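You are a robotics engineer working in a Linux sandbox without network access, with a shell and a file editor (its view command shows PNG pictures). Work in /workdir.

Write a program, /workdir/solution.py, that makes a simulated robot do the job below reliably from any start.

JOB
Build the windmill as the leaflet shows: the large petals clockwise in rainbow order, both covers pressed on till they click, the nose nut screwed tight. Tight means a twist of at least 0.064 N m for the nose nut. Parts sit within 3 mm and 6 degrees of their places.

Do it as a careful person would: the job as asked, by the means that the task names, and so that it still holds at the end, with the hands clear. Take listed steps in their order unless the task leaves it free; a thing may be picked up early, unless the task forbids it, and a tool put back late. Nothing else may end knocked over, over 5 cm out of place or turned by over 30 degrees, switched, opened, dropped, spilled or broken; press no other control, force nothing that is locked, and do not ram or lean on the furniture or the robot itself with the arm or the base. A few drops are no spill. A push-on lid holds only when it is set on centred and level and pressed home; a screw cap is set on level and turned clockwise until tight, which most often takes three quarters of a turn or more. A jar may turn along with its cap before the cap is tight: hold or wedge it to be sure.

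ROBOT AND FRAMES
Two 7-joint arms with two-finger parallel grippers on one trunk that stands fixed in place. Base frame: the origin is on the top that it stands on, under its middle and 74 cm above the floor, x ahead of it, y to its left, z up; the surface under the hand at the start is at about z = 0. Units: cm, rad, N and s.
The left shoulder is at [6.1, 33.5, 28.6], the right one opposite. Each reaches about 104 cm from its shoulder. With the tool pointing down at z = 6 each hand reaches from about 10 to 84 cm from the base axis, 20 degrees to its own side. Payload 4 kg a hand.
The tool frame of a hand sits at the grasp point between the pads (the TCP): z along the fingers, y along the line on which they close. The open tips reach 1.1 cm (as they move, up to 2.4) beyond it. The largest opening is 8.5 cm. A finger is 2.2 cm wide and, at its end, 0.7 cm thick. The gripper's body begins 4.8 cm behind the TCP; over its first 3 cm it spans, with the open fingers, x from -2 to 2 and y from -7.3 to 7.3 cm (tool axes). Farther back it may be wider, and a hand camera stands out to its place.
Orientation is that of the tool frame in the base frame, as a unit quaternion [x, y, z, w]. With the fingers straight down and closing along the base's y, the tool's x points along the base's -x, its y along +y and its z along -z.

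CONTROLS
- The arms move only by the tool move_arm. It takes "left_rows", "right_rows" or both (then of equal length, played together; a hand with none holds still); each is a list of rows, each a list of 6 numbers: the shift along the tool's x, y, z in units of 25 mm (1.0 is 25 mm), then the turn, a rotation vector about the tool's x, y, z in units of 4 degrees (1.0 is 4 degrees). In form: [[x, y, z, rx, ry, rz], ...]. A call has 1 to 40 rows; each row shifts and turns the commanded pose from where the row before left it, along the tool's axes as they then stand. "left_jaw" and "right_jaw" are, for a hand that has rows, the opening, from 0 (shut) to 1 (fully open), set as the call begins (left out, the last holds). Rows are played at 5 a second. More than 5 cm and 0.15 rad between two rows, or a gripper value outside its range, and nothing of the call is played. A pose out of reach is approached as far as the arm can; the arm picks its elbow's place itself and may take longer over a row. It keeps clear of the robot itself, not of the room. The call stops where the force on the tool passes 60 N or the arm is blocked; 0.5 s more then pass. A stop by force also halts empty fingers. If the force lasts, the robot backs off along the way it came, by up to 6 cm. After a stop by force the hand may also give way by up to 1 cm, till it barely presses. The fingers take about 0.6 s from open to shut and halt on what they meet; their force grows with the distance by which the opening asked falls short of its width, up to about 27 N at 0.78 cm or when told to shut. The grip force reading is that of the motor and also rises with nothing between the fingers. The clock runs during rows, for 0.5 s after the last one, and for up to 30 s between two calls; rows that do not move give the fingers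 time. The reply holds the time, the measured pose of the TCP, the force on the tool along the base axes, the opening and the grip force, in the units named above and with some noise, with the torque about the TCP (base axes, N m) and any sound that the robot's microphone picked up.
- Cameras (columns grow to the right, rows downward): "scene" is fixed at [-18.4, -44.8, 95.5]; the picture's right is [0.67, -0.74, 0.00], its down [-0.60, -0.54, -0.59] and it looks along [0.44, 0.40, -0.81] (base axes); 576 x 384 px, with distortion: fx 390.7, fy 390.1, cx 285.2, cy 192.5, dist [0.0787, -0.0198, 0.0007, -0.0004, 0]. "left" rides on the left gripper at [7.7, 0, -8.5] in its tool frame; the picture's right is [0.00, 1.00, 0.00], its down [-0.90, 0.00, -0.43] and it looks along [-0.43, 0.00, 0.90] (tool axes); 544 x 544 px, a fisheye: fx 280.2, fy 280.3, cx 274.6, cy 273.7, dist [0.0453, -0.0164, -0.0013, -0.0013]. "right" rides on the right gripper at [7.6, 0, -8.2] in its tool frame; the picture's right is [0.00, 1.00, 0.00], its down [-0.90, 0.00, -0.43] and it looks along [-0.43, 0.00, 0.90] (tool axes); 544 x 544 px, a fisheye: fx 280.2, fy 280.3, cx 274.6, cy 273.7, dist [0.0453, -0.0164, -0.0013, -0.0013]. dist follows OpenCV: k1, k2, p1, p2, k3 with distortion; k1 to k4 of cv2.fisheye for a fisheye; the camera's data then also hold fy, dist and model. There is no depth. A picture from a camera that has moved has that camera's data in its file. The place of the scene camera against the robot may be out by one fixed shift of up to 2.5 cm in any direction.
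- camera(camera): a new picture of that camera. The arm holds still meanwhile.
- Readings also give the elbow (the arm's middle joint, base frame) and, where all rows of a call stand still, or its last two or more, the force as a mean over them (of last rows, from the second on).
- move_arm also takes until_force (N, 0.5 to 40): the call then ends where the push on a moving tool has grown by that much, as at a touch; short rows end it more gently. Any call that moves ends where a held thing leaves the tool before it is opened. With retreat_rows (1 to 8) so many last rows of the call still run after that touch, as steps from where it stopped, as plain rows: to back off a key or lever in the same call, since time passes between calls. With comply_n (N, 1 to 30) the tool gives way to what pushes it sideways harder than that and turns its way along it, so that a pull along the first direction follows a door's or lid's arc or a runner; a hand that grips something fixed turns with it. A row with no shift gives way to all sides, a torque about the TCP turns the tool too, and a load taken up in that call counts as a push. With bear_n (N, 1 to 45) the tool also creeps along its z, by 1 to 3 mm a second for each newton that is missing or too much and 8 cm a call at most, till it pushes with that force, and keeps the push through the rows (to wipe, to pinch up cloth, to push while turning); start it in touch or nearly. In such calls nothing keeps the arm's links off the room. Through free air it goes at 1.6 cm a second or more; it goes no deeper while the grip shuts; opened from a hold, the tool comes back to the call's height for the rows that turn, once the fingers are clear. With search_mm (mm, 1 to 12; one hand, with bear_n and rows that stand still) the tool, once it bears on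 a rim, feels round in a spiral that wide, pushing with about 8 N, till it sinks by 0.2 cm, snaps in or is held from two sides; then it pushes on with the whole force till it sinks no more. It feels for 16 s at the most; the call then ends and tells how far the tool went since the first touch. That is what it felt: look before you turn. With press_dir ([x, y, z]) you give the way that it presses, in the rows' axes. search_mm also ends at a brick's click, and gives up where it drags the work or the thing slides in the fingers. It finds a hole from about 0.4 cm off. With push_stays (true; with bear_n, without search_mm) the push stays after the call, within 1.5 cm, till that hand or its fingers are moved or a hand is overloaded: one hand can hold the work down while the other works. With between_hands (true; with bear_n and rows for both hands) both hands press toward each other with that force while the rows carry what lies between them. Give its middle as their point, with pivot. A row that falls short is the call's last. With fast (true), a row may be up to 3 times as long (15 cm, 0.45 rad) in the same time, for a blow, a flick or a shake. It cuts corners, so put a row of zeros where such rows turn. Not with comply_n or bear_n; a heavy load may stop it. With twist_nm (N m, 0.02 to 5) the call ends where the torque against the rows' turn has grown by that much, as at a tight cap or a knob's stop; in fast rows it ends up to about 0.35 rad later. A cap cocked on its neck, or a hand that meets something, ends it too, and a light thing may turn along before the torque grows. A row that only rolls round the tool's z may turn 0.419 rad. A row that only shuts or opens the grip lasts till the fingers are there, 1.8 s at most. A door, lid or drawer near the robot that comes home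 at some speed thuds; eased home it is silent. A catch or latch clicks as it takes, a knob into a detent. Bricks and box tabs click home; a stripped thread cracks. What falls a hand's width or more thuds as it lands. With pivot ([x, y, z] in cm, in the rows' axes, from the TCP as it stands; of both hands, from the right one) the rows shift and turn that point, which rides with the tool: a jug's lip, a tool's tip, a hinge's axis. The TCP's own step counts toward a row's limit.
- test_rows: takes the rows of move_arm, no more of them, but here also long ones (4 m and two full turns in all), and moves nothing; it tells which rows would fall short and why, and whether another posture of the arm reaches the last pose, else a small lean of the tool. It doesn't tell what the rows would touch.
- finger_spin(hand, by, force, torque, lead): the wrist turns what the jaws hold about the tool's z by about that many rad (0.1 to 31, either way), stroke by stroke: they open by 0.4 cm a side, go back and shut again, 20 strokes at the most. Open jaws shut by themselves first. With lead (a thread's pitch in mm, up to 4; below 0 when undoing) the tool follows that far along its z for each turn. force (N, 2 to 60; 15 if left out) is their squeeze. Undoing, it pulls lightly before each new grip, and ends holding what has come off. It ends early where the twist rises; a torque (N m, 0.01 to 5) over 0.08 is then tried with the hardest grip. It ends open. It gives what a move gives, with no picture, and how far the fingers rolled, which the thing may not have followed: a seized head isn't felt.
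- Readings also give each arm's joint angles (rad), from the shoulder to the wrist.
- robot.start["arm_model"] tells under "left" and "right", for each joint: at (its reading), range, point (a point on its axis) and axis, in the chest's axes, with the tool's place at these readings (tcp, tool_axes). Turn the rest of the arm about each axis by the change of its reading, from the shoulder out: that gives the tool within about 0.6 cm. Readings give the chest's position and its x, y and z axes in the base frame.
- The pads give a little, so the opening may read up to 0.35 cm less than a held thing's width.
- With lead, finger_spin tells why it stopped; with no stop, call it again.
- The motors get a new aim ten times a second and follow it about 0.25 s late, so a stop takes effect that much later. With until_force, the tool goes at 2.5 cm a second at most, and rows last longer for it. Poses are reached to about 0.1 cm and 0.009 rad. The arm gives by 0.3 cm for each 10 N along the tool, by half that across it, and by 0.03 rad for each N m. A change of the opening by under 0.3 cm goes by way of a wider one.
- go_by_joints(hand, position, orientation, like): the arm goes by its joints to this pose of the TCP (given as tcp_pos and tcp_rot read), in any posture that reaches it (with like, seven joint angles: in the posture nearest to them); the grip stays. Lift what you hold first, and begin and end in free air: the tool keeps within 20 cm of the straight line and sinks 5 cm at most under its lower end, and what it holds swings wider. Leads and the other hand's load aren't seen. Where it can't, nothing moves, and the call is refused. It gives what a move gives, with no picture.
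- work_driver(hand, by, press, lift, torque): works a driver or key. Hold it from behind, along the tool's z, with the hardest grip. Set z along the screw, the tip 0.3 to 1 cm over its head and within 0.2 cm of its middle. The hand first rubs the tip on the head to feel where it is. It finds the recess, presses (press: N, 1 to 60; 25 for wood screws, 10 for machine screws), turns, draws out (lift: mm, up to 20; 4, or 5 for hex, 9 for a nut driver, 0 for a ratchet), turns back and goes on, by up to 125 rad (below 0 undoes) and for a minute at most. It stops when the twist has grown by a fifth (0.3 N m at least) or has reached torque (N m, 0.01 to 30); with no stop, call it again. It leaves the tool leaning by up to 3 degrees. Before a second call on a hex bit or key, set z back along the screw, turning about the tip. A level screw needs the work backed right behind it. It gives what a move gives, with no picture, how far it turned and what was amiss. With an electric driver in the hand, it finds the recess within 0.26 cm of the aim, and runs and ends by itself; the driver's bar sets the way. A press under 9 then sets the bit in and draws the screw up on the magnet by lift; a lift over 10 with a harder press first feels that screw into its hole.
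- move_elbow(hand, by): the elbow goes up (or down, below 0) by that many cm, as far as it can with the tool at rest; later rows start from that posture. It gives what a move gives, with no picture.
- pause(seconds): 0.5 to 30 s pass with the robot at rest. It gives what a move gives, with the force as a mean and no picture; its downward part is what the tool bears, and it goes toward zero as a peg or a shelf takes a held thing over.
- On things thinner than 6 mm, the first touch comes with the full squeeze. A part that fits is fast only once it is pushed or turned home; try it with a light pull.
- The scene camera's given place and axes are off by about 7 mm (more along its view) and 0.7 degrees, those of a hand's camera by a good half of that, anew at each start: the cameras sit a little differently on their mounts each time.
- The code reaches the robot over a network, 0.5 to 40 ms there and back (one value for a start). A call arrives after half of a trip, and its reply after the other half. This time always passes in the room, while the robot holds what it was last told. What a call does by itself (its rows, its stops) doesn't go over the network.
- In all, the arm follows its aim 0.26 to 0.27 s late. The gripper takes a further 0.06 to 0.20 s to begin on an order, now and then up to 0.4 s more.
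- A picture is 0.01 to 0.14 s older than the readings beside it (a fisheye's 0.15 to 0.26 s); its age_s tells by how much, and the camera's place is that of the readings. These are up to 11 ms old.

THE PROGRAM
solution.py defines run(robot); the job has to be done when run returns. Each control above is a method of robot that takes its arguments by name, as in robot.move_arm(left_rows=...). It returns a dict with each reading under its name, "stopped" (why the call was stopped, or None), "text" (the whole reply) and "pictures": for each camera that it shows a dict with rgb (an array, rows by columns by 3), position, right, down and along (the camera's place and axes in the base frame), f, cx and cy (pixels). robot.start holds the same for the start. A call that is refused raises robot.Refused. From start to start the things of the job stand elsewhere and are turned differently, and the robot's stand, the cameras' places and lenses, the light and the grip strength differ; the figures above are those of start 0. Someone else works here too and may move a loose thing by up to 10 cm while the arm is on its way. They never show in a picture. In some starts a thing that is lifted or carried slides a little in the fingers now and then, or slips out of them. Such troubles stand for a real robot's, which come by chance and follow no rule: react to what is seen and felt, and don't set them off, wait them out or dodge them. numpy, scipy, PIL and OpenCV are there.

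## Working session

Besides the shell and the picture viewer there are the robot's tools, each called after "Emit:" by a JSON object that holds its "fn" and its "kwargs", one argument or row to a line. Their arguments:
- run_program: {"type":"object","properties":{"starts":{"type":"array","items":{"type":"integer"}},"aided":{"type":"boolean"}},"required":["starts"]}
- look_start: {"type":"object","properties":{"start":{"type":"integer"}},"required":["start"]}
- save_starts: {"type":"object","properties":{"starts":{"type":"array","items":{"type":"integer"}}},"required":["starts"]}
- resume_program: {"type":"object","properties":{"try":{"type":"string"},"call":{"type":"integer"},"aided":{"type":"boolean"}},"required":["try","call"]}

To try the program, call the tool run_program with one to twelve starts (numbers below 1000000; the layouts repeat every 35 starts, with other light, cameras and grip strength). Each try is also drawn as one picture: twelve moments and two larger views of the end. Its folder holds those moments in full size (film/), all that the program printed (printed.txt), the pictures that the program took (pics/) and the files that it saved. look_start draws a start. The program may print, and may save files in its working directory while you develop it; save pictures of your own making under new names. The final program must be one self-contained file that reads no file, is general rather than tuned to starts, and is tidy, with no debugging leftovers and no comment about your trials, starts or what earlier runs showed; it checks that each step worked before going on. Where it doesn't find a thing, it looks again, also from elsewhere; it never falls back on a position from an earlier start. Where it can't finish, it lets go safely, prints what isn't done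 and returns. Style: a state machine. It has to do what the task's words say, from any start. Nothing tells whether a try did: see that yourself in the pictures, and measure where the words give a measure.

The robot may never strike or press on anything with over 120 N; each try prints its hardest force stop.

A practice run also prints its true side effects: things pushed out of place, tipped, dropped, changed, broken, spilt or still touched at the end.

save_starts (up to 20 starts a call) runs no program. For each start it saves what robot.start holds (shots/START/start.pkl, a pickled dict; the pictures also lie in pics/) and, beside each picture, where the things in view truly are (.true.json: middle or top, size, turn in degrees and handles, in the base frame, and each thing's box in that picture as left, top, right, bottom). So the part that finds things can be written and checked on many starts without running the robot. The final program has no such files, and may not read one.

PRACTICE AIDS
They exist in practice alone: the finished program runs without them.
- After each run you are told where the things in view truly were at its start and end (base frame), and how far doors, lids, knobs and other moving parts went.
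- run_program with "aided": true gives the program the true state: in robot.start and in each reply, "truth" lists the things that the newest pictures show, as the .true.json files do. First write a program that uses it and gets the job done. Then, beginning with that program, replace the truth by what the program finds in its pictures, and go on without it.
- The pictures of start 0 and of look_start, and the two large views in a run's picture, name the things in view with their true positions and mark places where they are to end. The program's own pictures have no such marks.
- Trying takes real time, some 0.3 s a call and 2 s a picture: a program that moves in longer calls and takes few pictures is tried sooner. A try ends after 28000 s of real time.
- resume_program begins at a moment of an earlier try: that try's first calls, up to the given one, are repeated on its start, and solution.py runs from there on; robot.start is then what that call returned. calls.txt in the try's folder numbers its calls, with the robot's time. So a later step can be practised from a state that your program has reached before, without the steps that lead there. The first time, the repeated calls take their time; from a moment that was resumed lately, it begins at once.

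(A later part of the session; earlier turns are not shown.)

```bash
cd /workdir && cat src/j_plan.py
```

```text
# ----------------------------------------------------------------------------------------------
# Grips and plans
# ----------------------------------------------------------------------------------------------

PAD = 1.1
PLAY, RELEASE = 0.9, 0.6
BLADE_GRIP, RETREAT = 0.2, 7
PASSING_COST, RESTING_COST, AS_HELD_COST = 12, 18, 14


@dataclass(eq=False)
class Grip:
    """pose: the tool in the part's frame. fitting: the part can be built in with this grip."""

    pose: np.ndarray
    width: float
    cost: float
    fitting: bool

    @property
    def opening(self):
        return min(self.width + PLAY, FULL_OPENING)


def pinch(frame, width, lean, cost, fitting):
    """A grip across the frame's y, from its z, with the pads' lowest corners level with its origin.

    With a lean above zero the hand leans toward x, and its camera rides on top."""
    side = 1 if lean >= 0 else -1
    inset = max(PAD - 1.2 * abs(lean), 0.3)
    tool = frame @ shift(side * inset) @ turn(Y * lean) @ DOWN @ shift(side * PAD, 0, -finger_reach(width))
    return Grip(tool, width, cost, fitting)


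def edge_pinches(outline, width, depth, cost):
    """Grips on a sheet, from all round its edge."""
    normal = ring_normal(outline)
    for before, point, after in list(zip(np.roll(outline, 2, 0), outline, np.roll(outline, -2, 0)))[::3]:
        out = unit(np.cross(after - before, normal))
        for side in (normal, -normal):
            yield pinch(pose(point - depth * out, np.array([np.cross(side, out), side, out]).T), width, 0, cost, False)


def face_pinches(petal, frame, width, span, height):
    """Grips on two faces of a petal's head or peg, from all round, as deep as the blade, table and socket allow."""
    points = apply(inverse(frame), np.r_[petal.shape.cloud, petal.shape.points])
    neck = 0.16 * (petal.shape is LARGE_PETAL) * (points[:, 0] > span / 2 + 0.02)
    blade = points[(np.abs(points[:, 1]) > width / 2 + 0.04 - neck) & (np.abs(points[:, 1]) < width / 2 + 1.8)]
    face = box(np.linspace(-span / 2, span / 2, 15), [0], np.linspace(0, height, 15))
    offsets = np.arange(-1.5, 1.51, 0.05)

    def clearing(plane, aside, margin):
        """How far back the fingertips stay to clear a plane, given as the row that yields heights above it."""
        return (margin - plane[3] - offsets * plane[0] + PAD * abs(plane[0]) + aside * abs(plane[1])) / plane[2]

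    for lean in np.radians(np.arange(-180, 180, 12)):
        axes, fitting = turn(Y * lean), height > 0 and abs(lean) < rad(62)
        table = (petal.pose @ frame @ axes)[2]
        (u, _, v), (face_u, _, face_v) = apply(axes.T, blade).T, apply(axes.T, face).T
        tips = np.maximum(np.where(np.abs(u - offsets[:, None]) < PAD + 0.15, v + 0.18, -9).max(1), face_v.min() + 0.35)
        if fitting:
            tips = np.maximum(tips, clearing(axes[2], 0, 0.3))
        if table[2] > 0.3:
            tips = np.maximum(tips, clearing(table, (width + PLAY) / 2 + 0.7, 0.15))
        depths = np.where(np.abs(face_u - offsets[:, None]) < PAD, face_v - tips[:, None], 0)
        contact = (depths > 0).mean(1)
        k = np.argmax(contact - 0.04 * np.abs(offsets - face_u.mean()))
        cost = 5 * max(0.7 - contact[k], 0) + 15 * max(0.55 - depths[k].max(), 0) + min(abs(lean), 1)
        for side in (0, np.pi) if contact[k] > 0.12 and depths[k].max() > 0.3 else ():
            tool = frame @ axes @ shift(offsets[k], 0, tips[k] + finger_reach(width)) @ DOWN @ turn(Z * side)
            yield Grip(tool, width, cost, fitting)


def grips(part):
    shape = part.shape
    if shape.blades:
        return [*face_pinches(part, np.eye(4), HEAD_WIDTH, HEAD_LENGTH, HEAD_TOP),
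                *face_pinches(part, turn(Z * np.pi / 2), HEAD_LENGTH, HEAD_WIDTH, HEAD_TOP),
                *face_pinches(part, turn(Z * np.pi / 2), 1.2, 0.78, -1.55),
                *edge_pinches(shape.blades[0], BLADE_GRIP, 1.2, 0.5)]
    width, floor = {COLLAR: (1.8, 0.22), NUT: (2.6, 0.2), LARGE_HUB: (2.2, 2.15), SMALL_HUB: (2.2, 2.15),
                    LARGE_COVER: (2.36, 0.47), SMALL_COVER: (2.36, 0.47)}[shape]
    found = [pinch(shift(z=floor), width, lean, 1.5 * abs(lean) + (lean < 0), shape is not NUT or lean == 0)
             for lean in np.radians([0, 12, 24, 33, 42, 52, 62, -35, -48, -60])]
    radius, height = shape.corners[:, 0].max(), shape.corners[:, 2].max()
    if 2 * radius < FULL_OPENING - 0.3:
        underside = shift(z=min(height - 0.2, 1.0)) @ turn(X * np.pi)
        found += [pinch(underside, 2 * radius, lean, 1 + abs(lean), False) for lean in np.radians([0, 30, 60])]
    if shape in DRUMS:
        across_ends = pose(shape.middle) @ turn(X * np.pi / 2) @ shift(z=finger_reach(height) - 0.6) @ DOWN
        found += [Grip(across_ends @ shift(aside), height, 3 + abs(aside), False) for aside in (0, -0.7, 0.7)]
    else:
        found += list(edge_pinches(circle(radius, 0.15), 0.3, 1.4, 2))[:2]
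    return found


def hand_gap(tool, opening, points):
    """How near the gripper comes to the points, up to 1 cm."""
    local = apply(inverse(tool), points)
    local = local[(np.abs(local - [2, 0, -11]) < [8.5, 9, 14.5]).all(1)]
    return gripper_bulk(opening).distances(local).min(initial=1.0)


def above_table(tool, opening):
    """How much lower the gripper could go before it is too near the table."""
    corners = gripper_bulk(opening).corners
    return (apply(tool, corners)[:, 2] - np.where(corners[:, 2] > -1, 0.08, 0.6)).min()


def crowding(way, opening, things):
    """How tight the gripper's way is among the things; infinite where it would touch one."""
    tools = [way[0]] + [t for a, b in zip(way, way[1:]) for t in between(a, b, 1.5, 0.1)]
    total = 0.0
    for thing in neighbours(way[0][:3, 3], things, 20):
        cloud = thing.cloud
        for tool in tools:
            least = hand_gap(tool, opening, cloud) if tool is tools[0] else min(least, hand_gap(tool, opening, cloud))
            if least < 0.08:
                return np.inf
        total += 3 * max(0.8 - least, 0)
    return total


def suits(part, tool, grip):
    """Whether the fingers come in past the part and close on nothing but the faces meant."""
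    cloud = part.cloud
    return (hand_gap(tool, grip.width + 0.2, cloud) > 0.03
            and all(hand_gap(tool @ shift(z=-back), grip.opening, cloud) > 0.08 for back in (0, 1, 2)))


@dataclass(eq=False)
class Reach:
    """A straight way in from free air. way runs from the target outward; q is the posture at its outer end."""

    cost: float
    choice: int = -1
    way: list = None
    q: np.ndarray = None


def has_room(arm, trail):
    return joint_margin(trail).min() > 0.05 and arm.clearance(trail).min() > -0.5


def way_out(arm, q, first):
    """The way from a posture, first along a vector and then up into free air, and the posture there."""
    hand = arm.hand_balls()
    way, trail = [arm.chain.forward(q)[0]], [q]
    for step in [first] + [3 * Z] * 6:
        way.append(moved(way[-1], step))
        trail = arm.chain.follow(trail[-1], way[-1])
        if not has_room(arm, trail):
            break
        if arm.clearance(trail[-1], hand) > 0.5:
            return way, trail[-1]
    return None, None


def best_reach(arm, tools, costs, steps, hindrance, limit=np.inf):
    """The cheapest of these tool poses that the arm can get to. hindrance(way) adds to a pose's cost.

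    steps(tool) gives two shifts: the first of the way out, and one that the arm must have room for as well."""
    best = Reach(limit)
    if not len(tools):
        return best
    q, strain = arm.postures(tools)
    total = strain + 0.3 * arm.effort(q) + np.asarray(costs)[:, None]
    for k in np.argsort(total.min(1)):
        if total[k].min() >= best.cost:
            break
        first, also = steps(tools[k])
        hindered = hindrance([tools[k], moved(tools[k], first)])
        for j in np.argsort(total[k])[:5]:
            if total[k, j] + hindered >= best.cost:
                break
            way, outer = way_out(arm, q[k, j], first)
            if way and has_room(arm, arm.chain.follow(q[k, j], moved(tools[k], also))):
                best = Reach(total[k, j] + hindered, k, way, outer)
    return best


def spins_of(shape):
    return SPINS[:1] if shape.blades else SPINS


def swept(part, shifts):
    """Points that a part passes as it is shifted from one of these offsets to the next."""
    line = [p for a, b in zip(shifts, shifts[1:]) for p in np.linspace(a, b, int(length(b - a) / 0.3) + 2)]
    return (part.cloud[::4] + np.array(line)[:, None]).reshape(-1, 3)


def is_covered(part, things, start=Z):
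    """Whether the windmill is in the way of lifting a part straight up."""
    above = [t for t in things if t.shape is ROTOR or t.pose[2, 3] > max(3.5, part.middle[2] + 2)]
    lifted = swept(part, [start, start + 8 * Z])
    return any(t.distances(lifted).min() < 0.15 for t in neighbours(part.middle + start, above, part.shape.radius + 6))


def first_lift(part, things):
    """The shift after which a part can go straight up: out from under the petals, if it lies there."""
    if not is_covered(part, things):
        return 0.5 * Z
    axle = next(t for t in things if t.shape is AXLE)
    out = unit((part.middle - axle.middle) * [1, 1, 0])
    for far, angle, height in itertools.product((3, 6, 10, 14), (0, 0.7, -0.7, 1.3, -1.3), (0.5, 1.2, 2.7)):
        aside = apply(turn(Z * angle), far * out) + height * Z
        if not is_covered(part, things, aside):
            passed = swept(part, [height * Z, aside])
            if all(t.distances(passed).min() > 0.1 for t in neighbours(part.middle, things, far + part.shape.radius)):
                return aside
    return 0.5 * Z


def plan_pick(arm, part, grip, things, lift, limit):
    """The best way for an arm to take this grip on a part."""
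    tools = [part.pose @ spin @ grip.pose for spin in spins_of(part.shape)]
    tools = [t for t in tools if min(above_table(t, grip.opening), above_table(t, grip.width)) > 0]

    def hindrance(way):
        if not suits(part, way[0], grip):
            return np.inf
        way_up = [moved(way[0], offset) for offset in (0 * Z, lift[2] * Z, lift, lift + 6 * Z)]
        return crowding(way, grip.opening, things) + crowding(way_up, grip.width, things) / 4

    costs = [grip.cost + 0.8 * (1 + t[2, 2]) for t in tools]
    return best_reach(arm.supposing(opening=grip.opening), tools, costs, lambda t: (backward(t, 8), lift + 3 * Z),
                      hindrance, limit)


def plan_take(arms, part, things, onward=lambda arm, limit: 0, limit=np.inf):
    """The best way to pick a part up, as (cost, arm, grip, reach). onward gives the cost of what follows."""
    best, lift = (limit, None, None, None), first_lift(part, things)
    for grip, arm in itertools.product(sorted(grips(part), key=lambda g: (not g.fitting, g.cost)), arms):
        idle = arm.alone
        reach = plan_pick(idle, part, grip, things, lift, best[0])
        if reach.way:
            loaded = idle.supposing(load=part.at(inverse(grip.pose)), grip=grip, opening=grip.width)
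            cost = reach.cost + onward(loaded, best[0] - reach.cost)
            if cost < best[0]:
                best = (cost, arm, grip, reach)
    return best


def free_pushes(part, things):
    """The shifts along the table that a part has room for.

    Each comes with the spot behind the part where the fingertips start, and the height of the part's edge there."""
    cloud = part.cloud
    offsets = (cloud - part.middle) * [1, 1, 0]
    for push in np.r_[circle(4, 0, 12), circle(8, 0, 12)] if lowest_point(part.shape, part.pose) < 1 else ():
        passed, ahead = swept(part, [0 * Z, push]), unit(push)
        if all(t.distances(passed).min() > -0.15 for t in neighbours(part.middle, things, part.shape.radius + 9)):
            along = np.where(length(np.cross(offsets, ahead)) < 1.8, offsets @ ahead, np.inf)
            edge = cloud[along < along.min() + 0.5, 2].max()
            yield push + 1.2 * ahead, part.middle + (along.min() - 1.9) * ahead, edge


def plan_shove(arms, part, things):
    """The best way to push a part with shut fingers to where it can be picked up, as (arm, reach, push).

    Fingers that point ahead would ride up over a low edge."""
    best = (None, Reach(np.inf), None)
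    for (push, start, edge), arm in itertools.product(free_pushes(part, things), arms):
        tips = [shift(*start[:2]) @ spin @ turn(Y * lean) @ DOWN for spin in SPINS[::2] for lean in (0, -0.35, 0.35)]
        tools = [t @ shift(z=-finger_reach(0)) for t in tips if edge > 1 or t[:3, 2] @ unit(push) < 0.05]
        tools = [moved(t, (0.08 - above_table(t, 0)) * Z) for t in tools]

        def hindrance(way):
            return crowding(way, 0, things + [part]) + crowding([way[0], moved(way[0], push)], 0, things)

        reach = best_reach(arm.alone.supposing(opening=0), tools, [3 * (1 + t[2, 2]) for t in tools],
                           lambda t: (backward(t, 8), push), hindrance, best[1].cost)
        if reach.way and arm.room.to_table_edge(part.middle + push) > part.shape.radius + 2:
            reach.cost += plan_take(arms, part.at(moved(part.pose, push)), things, limit=20)[0]
            best = min(best, (arm, reach, push), key=lambda plan: plan[1].cost)
    return best


def plan_put(arm, seats, costs, things, height, limit, retreat=4):
    """The best way to bring a load straight down from a height into one of the seats, and the empty hand out."""
    width, tools = arm.grip.width, np.array(seats) @ inverse(arm.load.pose)

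    def hindrance(way):
        way_back = [way[0], way[0] @ shift(z=-RETREAT)]
        return (crowding(way, width, things) + crowding(way_back, width + RELEASE, things)) / 2

    return best_reach(arm, tools, costs, lambda t: (height * Z, backward(t, retreat)), hindrance, limit)


def gates_of(shape):
    """The heights above its seat at which a part may catch: a socket's mouth, the axle's tip and its shoulder."""
    if shape in HUBS:
        return [PEG_LENGTH]
    return [height - LEVELS[shape] for height in (AXLE_TOP, AXLE_SHOULDER) if height > LEVELS[shape]]


def plan_insert(arm, part, bench, limit, in_hand=False):
    """The way to build a load in. Once it is in hand less room will do, as it never sits quite as was planned."""
    if not arm.grip.fitting:
        return Reach(limit)
    seats = [moved(seat, 0.25 * in_hand * Z) for seat in bench.seats(part)]
    height = max(gates_of(part.shape)[0] + 3, 6)
    return plan_put(arm, seats, np.zeros(len(seats)), bench.others(part), height, limit, 2 if in_hand else 4)


def free_spots(arm, part, bench, near):
    """Spots in an arm's reach with room for a part, spread over both sides of the windmill, as (cost, spot)."""
    spots = box(np.arange(14, 62, 3), bench.foot[1] + np.arange(-51, 52, 3), [1])
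    out_of_reach = np.maximum(np.abs(length(spots[:, :2] - arm.chain.shoulder[:2]) - 48) - 22, 0)
    room = np.min([t.distances(spots) - 4 * (t.shape in (LEAFLET, PLINTH, MAST)) for t in bench.others(part)], 0)
    keep_off = [(bench.foot, 18)] + [(spot, 4) for spot in bench.shunned]
    room = np.min([room] + [length(spots[:, :2] - spot[:2]) - by for spot, by in keep_off], 0) - part.shape.radius
    costs = 0.08 * length(spots - near) + np.maximum(4.5 - room, 0) + 30 * np.maximum(1.5 - room, 0)
    for side in (spots[:, 1] > bench.foot[1], spots[:, 1] <= bench.foot[1]):
        left = np.where(side, costs + 2 * out_of_reach, np.inf)
        for _ in range(4):
            best = left.argmin()
            yield costs[best], spots[best]
            left += 6 * (length(spots - spots[best]) < 9)
            left[best] = np.inf


def resting_places(arm, spots):
    """Poses in which a load may be let go over these spots, and their costs. The last resort is as it is held."""
    shape, seats, costs = arm.load.shape, [], []
    rests = [(8 * (k > 0), rest) for k, rest in enumerate(shape.rests)] + [(AS_HELD_COST, DOWN @ arm.load.pose)]
    for awkward, rest in rests:
        rest = moved(rest, -apply(rest, shape.middle) * [1, 1, 0] - lowest_point(shape, rest) * Z)
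        fall = max(-above_table(rest @ inverse(arm.load.pose), arm.grip.width + RELEASE), 0)
        for (cost, spot), spin in itertools.product(spots, SPINS[::2]) if fall < 0.3 or awkward == AS_HELD_COST else ():
            seats.append(shift(*spot[:2], fall) @ spin @ rest)
            costs.append(cost + awkward + 4 * fall)
    return seats, np.array(costs)


def is_handy(grip, shape):
    """Whether this is the usual grip on a part that lies on the table."""
    return {LARGE_PETAL: grip.width == HEAD_WIDTH, SMALL_PETAL: grip.width == BLADE_GRIP}.get(shape, grip.fitting)


def partners(arm, in_hand=False):
    """The fitting grips that a second hand can take on a load: (cost, grip, its pose in the first hand's frame)."""
    load, width, found = arm.load, arm.grip.width, []
    closed, opened = (gripper_bulk(w).cloud for w in (width, width + PLAY))
    for grip, spin in itertools.product(grips(load.at(shift(z=20))), spins_of(load.shape)[::3]):
        tool = load.pose @ spin @ grip.pose
        if grip.fitting and tool[2, 2] < 0.1 and grip.cost < 0.9:
            least = min([hand_gap(tool @ shift(z=-back), grip.opening, closed) for back in (0, 1.5, 3, 6)]
                        + [hand_gap(tool, grip.width, opened - back * Z) for back in (0, 1.5, 3, 6)])
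            if least > (0.12 if in_hand else 0.25) and suits(load, tool, grip):
                found.append((2 * grip.cost + 4 * (1 - least) + abs(tool[2, 2] + 0.6), grip, tool))
    return sorted(found, key=lambda entry: entry[0])


def plan_pass(giver, tool_in_giver, grip):
    """Where two hands can meet: (the giver's posture, the taker's reach), or None."""
    taker, random = giver.other, giver.random
    theirs = backward(tool_in_giver, 1)
    side = unit(-Z - theirs) * giver.chain.sign
    up = unit(theirs - Z + 0.01 * np.cross(side, [0.6, 0.8, 0]))
    meeting = pose(giver.load.middle, np.array([np.cross(side, up), side, up]).T)
    turns = Rotation.from_euler("ZYX", random.normal(size=(500, 3)) * [0.45, 0.5, 0.2]).as_matrix()
    places = [pose(random.uniform([20, -32, 10], [58, 32, 26]), r) for r in turns]
    tools = np.array(places) @ inverse(meeting)
    ready = taker.alone.supposing(opening=grip.opening)
    q, strain = giver.postures(tools, giver.hand_balls())
    total = strain.min(1) + ready.postures(tools @ tool_in_giver, ready.hand_balls())[1].min(1)
    total += np.array([0.15 * p[2, 3] + 3 * (length(p[:2, 3] - giver.room.axle[:2]) < 20) for p in places])
    for k in np.argsort(total)[:12]:
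        posture, target = q[k, strain[k].argmin()], tools[k] @ tool_in_giver
        if np.isfinite(total[k]):
            facing = ready.supposing(other=giver.supposing(q=posture))
            reach = best_reach(facing, [target], [0], lambda t: (backward(t, 11), 0 * Z), lambda way: 0)
            if reach.way:
                there = taker.supposing(q=taker.chain.follow(reach.q, target)[-1], opening=grip.width)
                if way_out(giver.supposing(other=there, load=None), posture, backward(tools[k], 11))[0]:
                    return posture, reach
    return None
```

```bash
cd /workdir && sed -n 296,372p src/k_job.py; cat src/g_bench.py
```

```text
            raise Trouble("something is no longer where it was")
        place, lift = part.pose, first_lift(part, bench.others(part))
        seat, aside, above, lean = (None, np.inf, 0, 0) if self.clearing else bench.off_seat(part)
        bench.lose(part)
        self.take(arm, place, held)
        if aside < 0.4 and lean < 0.3 and -0.5 < above < gates_of(part.shape)[-1] - 0.2 and arm.grip.fitting:
            self.seat, self.aside, arm.heard = seat, 0 * Z, ""
            return State.TIGHTEN if part.shape is NUT else State.LOWER
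        if lift[:2].any():
            arm.glide(moved(arm.tool, lift[2] * Z), moved(arm.tool, lift), until_force=6)
        arm.rise(5)
        return State.DECIDE

    def take(self, arm, place, held):
        """Moves in on the part and shuts the fingers, which centre and square it between them."""
        target = place @ inverse(held)
        arm.glide(target @ shift(z=-1.8), until_force=8)
        arm.settle(target, until_force=6)
        if gap(arm.tool, target)[0] > 0.25:
            raise Trouble("the fingers met something on their way in")
        error = untwist(inverse(arm.tool) @ target) * [1, 0, 1, 0, 1, 0]
        if arm.grip.width == BLADE_GRIP:
            self.pinch = arm, self.part, held
        arm.set_opening(0)
        note("shut", arm.opening, "of", arm.grip.width)  #D
        if not max(arm.grip.width - 0.45, EMPTY) < arm.opening < arm.grip.width + 0.3:
            arm.set_opening(max(arm.grip.opening, arm.opening + RELEASE))
            raise Trouble("the fingers did not close on it as they should")
        arm.load = self.part.at(twist(error) @ held)

    def release(self, arm, by=RELEASE, back=RETREAT):
        width, arm.load = max(arm.grip.width, arm.opening if arm.load else 0), None
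        arm.set_opening(width + by)
        arm.back_off(back)
        if arm.grip.width == BLADE_GRIP:
            self.pinch = None

    def decide(self):
        """With the part in hand: on to its seat, to the other hand, or back onto the table."""
        arm = self.arm
        if not self.check_hold(arm, self.look(arm)) or self.clearing or self.setbacks > 1:
            return State.LAY_DOWN
        limit = np.inf if self.passes else PASSING_COST + 3
        self.reach = plan_insert(arm.alone, self.part, self.bench, limit, in_hand=True)
        if self.reach.way:
            return State.INSERT
        return State.HAND_OVER if self.passes < 2 else State.LAY_DOWN

    def hand_over(self):
        giver, taker, part = self.arm, self.arm.other, self.part
        offers = []
        for cost, grip, relative in partners(giver, in_hand=True)[:10]:
            loaded = taker.alone.supposing(load=part.at(inverse(grip.pose)), grip=grip, opening=grip.width)
            offers.append((cost + plan_insert(loaded, part, self.bench, PASSING_COST).cost, grip, relative))
        for _, taker.grip, relative in sorted(offers, key=lambda offer: offer[0])[:4]:
            meeting = plan_pass(giver, relative, taker.grip)
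            if meeting:
                break
        else:
            return State.LAY_DOWN
        (posture, reach), held = meeting, inverse(relative) @ giver.load.pose
        self.passes += 1
        giver.go(posture)
        taker.set_opening(taker.grip.opening)
        taker.go(reach.q)
        taker.glide(*reach.way[-2:0:-1], giver.carried.pose @ inverse(held) @ shift(z=-4), until_force=10)
        expected = giver.load.pose
        if not self.find_hold(giver, [giver.look(), taker.look()]):
            raise Trouble("it is not seen between the hands")
        room = hand_gap(giver.load.pose @ inverse(held), taker.grip.opening, gripper_bulk(giver.opening).cloud)
        if room < 0.1 or gap(expected, giver.load.pose)[1] > 0.3:
            raise Trouble("it has slid too far for the other hand")
        self.take(taker, giver.carried.pose, held)
        self.arm = taker
        if giver.grip.width == SNAGGED:
            self.pull_off(giver, taker)
        self.release(giver, PLAY, 11)


# ----------------------------------------------------------------------------------------------
# What is known of the work: which parts lie where, which are built in, and where the rest belong
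# ----------------------------------------------------------------------------------------------

RAINBOW = {"red": RED, "orange": ORANGE, "yellow": YELLOW, "green": GREEN, "blue": BLUE, "purple": PURPLE}
LEVELS = {COLLAR: AXLE_FOOT, LARGE_HUB: 4.0, LARGE_COVER: 7.53, SMALL_HUB: 9.06, SMALL_COVER: 12.6, NUT: 14.3}
HUBS = {LARGE_PETAL: LARGE_HUB, SMALL_PETAL: SMALL_HUB}
TABLE_LOW, TABLE_HIGH = np.array([-41, -61, 0]), np.array([41.5, 63, 0])


def kit():
    """The parts, in the leaflet's order."""
    return [Thing("collar", COLLAR, BLACK), Thing("large hub", LARGE_HUB, WHITE),
            *(Thing(f"{name} petal", LARGE_PETAL, colour) for name, colour in RAINBOW.items()),
            Thing("large cover", LARGE_COVER, YELLOW), Thing("small hub", SMALL_HUB, TEAL),
            *(Thing(f"small petal {k}", SMALL_PETAL, WHITE) for k in (1, 2, 3)),
            Thing("small cover", SMALL_COVER, BLUE), Thing("nose nut", NUT, RED)]


class Bench:
    """A part has no pose while it is lost or in a hand. Spots where something unseen may lie are shunned."""

    def __init__(self):
        self.parts, self.built = kit(), []
        self.sockets, self.last_seen, self.glimpsed, self.shunned = {}, {}, {}, []
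        self.sightings = collections.defaultdict(list)
        self.axle = self.leaflet = None
        self.stands = [Thing("mast", MAST, None, np.eye(4))]
        self.stands += [Thing("plinth", PLINTH, None, shift(6, y)) for y in (33, -33)]
        self.fixtures = []

    @property
    def foot(self):
        return self.axle.pose[:3, 3]

    @property
    def loose(self):
        return [p for p in self.parts if p not in self.built and p.pose is not None]

    @property
    def lost(self):
        return [p for p in self.parts if p.pose is None]

    @property
    def waiting(self):
        return [p for p in self.parts if p not in self.built]

    def others(self, part=None):
        return self.stands + self.fixtures + [p for p in self.parts if p.pose is not None and p is not part]

    def near(self, part, reach=12):
        return neighbours(part.middle, self.others(part), part.shape.radius + reach)

    def hub_of(self, petal):
        return next(p for p in self.parts if p.shape is HUBS[petal.shape])

    def petals_of(self, hub):
        return [p for p in self.built if HUBS.get(p.shape) is hub.shape]

    def free_sockets(self, petal):
        """The sockets that a petal may go in. Clockwise from above, their numbers fall."""
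        hub = self.hub_of(petal)
        taken = [self.sockets[p] for p in self.petals_of(hub)]
        if petal.shape is LARGE_PETAL and taken:
            order = list(RAINBOW.values())
            return [(taken[0] + order.index(self.petals_of(hub)[0].colour) - order.index(petal.colour)) % 6]
        return [k for k in range(len(SOCKETS[hub.shape])) if k not in taken]

    def seats(self, part):
        """The poses in which a part may end."""
        if part.shape in HUBS:
            hub = self.hub_of(part)
            return [hub.pose @ SOCKETS[hub.shape][k] for k in self.free_sockets(part)]
        return [shift(*self.foot[:2], LEVELS[part.shape]) @ spin for spin in SPINS]

    def off_seat(self, part):
        """The seat that a part is nearest to, with its distance from it sideways and upward, and its lean."""
        seat = min(self.seats(part), key=lambda s: sum(gap(s, part.pose)))
        away = (part.pose - seat)[:3, 3]
        lean = gap(seat, part.pose)[1] if part.shape.blades else tilt_of(part.pose)
        return seat, length(away[:2]), away[2], lean

    def build_in(self, part, seat):
        if part.shape in HUBS:
            hub = self.hub_of(part)
            self.sockets[part] = int(np.argmin([gap(hub.pose @ s, seat)[0] for s in SOCKETS[hub.shape]]))
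        part.pose = seat
        self.built.append(part)

    def lose(self, part, spot=None):
        self.last_seen[part] = part.middle if spot is None else spot
        self.place(part, None)
        if part in self.built:
            self.built.remove(part)

    def calibrate(self, cradle, views):
        """Places the fixed things, and with them the cameras on their mounts. Tells whether the axle bears it out."""
        block = Thing("block", BLOCK, GREEN, cradle.pose)
        for reach in np.geomspace(20, 4, 10):
            adjust_mounts([block], [STANDING], views, reach)
        cradle = refine(cradle.at(block.pose), views, slack=STANDING)
        self.axle, self.leaflet = Thing("axle", AXLE, None, cradle.pose), find_leaflet(views, cradle)
        self.fixtures = [cradle, self.axle, self.leaflet, *find_racks(views, cradle)]
        for reach in np.geomspace(5, 1.6, 10):
            adjust_mounts(self.fixtures, [STANDING] * len(self.fixtures), views, reach)
        note("axle", self.foot, support(self.axle, views, [cradle]))  #D
        return support(self.axle, views, [cradle])[0] > 0.62

    def find_in_seat(self, part, views):
        """Looks whether a lost part has ended where it belongs."""
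        fits = [refine(part.at(seat), views, self.others(), FREE / 3) for seat in self.seats(part)[:8]]
        marks = [likeness(fit, views, self.others()) for fit in fits]
        note("in seat?", np.round(marks, 2))  #D
        if max(marks) > LIKELY:
            self.place(part, fits[np.argmax(marks)].pose)

    def find_parts(self, views):
        """Looks for the lost parts all over the table, then on the windmill: coloured ones first, big before small."""
        screens, span = [self.leaflet] + self.stands, np.array([16, 16, 0])
        regions = [(TABLE_LOW, TABLE_HIGH, LYING, screens + self.built)]
        regions += [(-span, span, level, screens) for level in (4, 7, 10, 13, 16)]
        for low, high, level, hiding in regions:
            table = Table(views, self.foot + low, self.foot + high, level, hiding) if self.lost else None
            for part in sorted(self.lost, key=lambda p: (p.colour in (WHITE, BLACK), -p.shape.radius)):
                mark, place = find(part, table, views, self.others(part))
                if mark > LIKELY:
                    self.place(part, place)
                    for view in views:
                        self.remember(part, view, [])
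                elif mark > GLIMPSED and level == LYING:
                    self.glimpsed[part] = part.at(place).middle

    def clue(self, part):
        """Where to look for a lost part: where it was last seen, else where it was glimpsed, else None."""
        glimpse = self.glimpsed.pop(part, None)
        if glimpse is not None and any(length((glimpse - spot)[:2]) < 4 for spot in self.shunned):
            glimpse = None
        return self.last_seen.pop(part, glimpse)

    def place(self, part, where):
        if part.shape is COLLAR and where is not None and where[2, 2] < 0:
            where = where @ COLLAR.turned_over
        part.pose, self.sightings[part] = where, []

    def remember(self, part, view, screens):
        """Keeps the few best views of a part where it lies. Tells whether this one speaks against its place."""
        whole = view.silhouette(part.shape, part.pose, -1).sum()
        others = self.others(part) + screens
        matching, shown = fill(part, [view], others)
        framed = view.camera.inside(view.pixels(apply(part.pose, part.shape.corners))).all()
        if not framed or shown < max(0.6 * whole, 40):
            return False
        if matching > 0.8:
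            self.sightings[part] = clearest(self.sightings[part] + [view], part.middle, [], 4)
        return matching < (0.35 if part.colour == WHITE else 0.55) and not is_outlined(part, [view], others)

    def notice(self, view, screens):
        """Gives up the loose parts that the view does not show where they were."""
        for part in self.loose:
            if length(part.middle - view.eye) < 45 and self.remember(part, view, screens):
                self.lose(part)

    def confirm(self, part, views):
        """Corrects a loose part's pose by views from near by, or gives it up if they do not show it there."""
        others = self.near(part)
        level = any(abs(part.pose[2, 2] - rest[2, 2]) < 0.001 for rest in part.shape.rests)
        if not part.shape.blades and level and lowest_point(part.shape, part.pose) < 0.05:
            seen = slide(part, views, others)
        else:
            close = refine(part, views, others)
            firm = refine(close, views + [v for v in self.sightings[part] if v not in views], others)
            seen = firm if likeness(firm, views, others) > likeness(close, views, others) - 0.12 else close
        note("confirm", "%.2f" % likeness(seen, views, others), support(seen, views, others)[1], "%.2f" % support(Thing("", part.shape, None, seen.pose), views, others)[0], untwist(inverse(part.pose) @ seen.pose).round(2))  #D
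        shown = likeness(seen, views, others) > DOUBTFUL or is_outlined(seen, views, others)
        distance, angle = gap(seen.pose, part.pose)
        if shown and distance < 0.6 and (angle < 0.3 or not part.shape.blades) and not is_reversed(seen, views):
            part.pose = seen.pose
        else:
            self.lose(part)

    def follow_hub(self, hub, views, screens):
        """Finds how far a hub has turned on the axle, and its petals with it. Tells whether the hub may be there."""
        petals, sector = self.petals_of(hub), 2 * np.pi / len(SOCKETS[hub.shape])
        others = self.near(hub) + screens
        fits = [refine(hub.at(hub.pose @ turn(Z * yaw)), views, others, SPINNING)
                for yaw in np.arange(-sector / 2, sector / 2, rad(5))]
        found = sorted((likeness(fit, views, others, 240), yaw_of(inverse(hub.pose) @ fit.pose)) for fit in fits)
        seen = found[-1][0] > DOUBTFUL / 2 or support(hub, views, others)[1] < 170
        telling = [p for p in petals if all(screen.colour != p.colour for screen in screens)]
        choices = []
        for (mark, yaw), more in itertools.product([(DOUBTFUL, 0)] + found[-5:], np.arange(0, 6, sector)):
            change = hub.pose @ turn(Z * (yaw + more)) @ inverse(hub.pose)
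            filled = sum(fill(p.at(change @ p.pose), views, screens)[0] for p in telling) / max(len(telling), 1)
            choices.append((mark + filled + 0.25 * (more == 0), change))
        change = max(choices, key=lambda choice: choice[0])[1]
        note("hub", np.round(found[-1][0], 2), np.round(yaw_of(change), 3), "%.2f %.2f" % (choices[0][0], max(c[0] for c in choices)))  #D
        for thing in [hub] + petals:
            thing.pose = change @ thing.pose
        return seen

    def is_seated(self, part, views, tolerance, if_hidden):
        """Whether the views show a part in its seat, at most so much too high."""
        others = self.near(part)
        fits = [refine(part.at(moved(part.pose, up * Z)), views, others, FREE / 3) for up in (0, 0.5)]
        seen = max(fits, key=lambda fit: likeness(fit, views, others) + 0.05 * (fit is fits[0]))
        away = (seen.pose - part.pose)[:3, 3]
        note("seated?", part.name, "%.2f" % likeness(seen, views, others), support(seen, views, others)[1], away.round(2), untwist(inverse(part.pose) @ seen.pose)[3:].round(2))  #D
        if support(seen, views, others)[1] < 25:
            return if_hidden
        enough = SURE if part.shape.blades else LIKELY
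        return likeness(seen, views, others) > enough and length(away[:2]) < 0.45 and -0.5 < away[2] < tolerance
```

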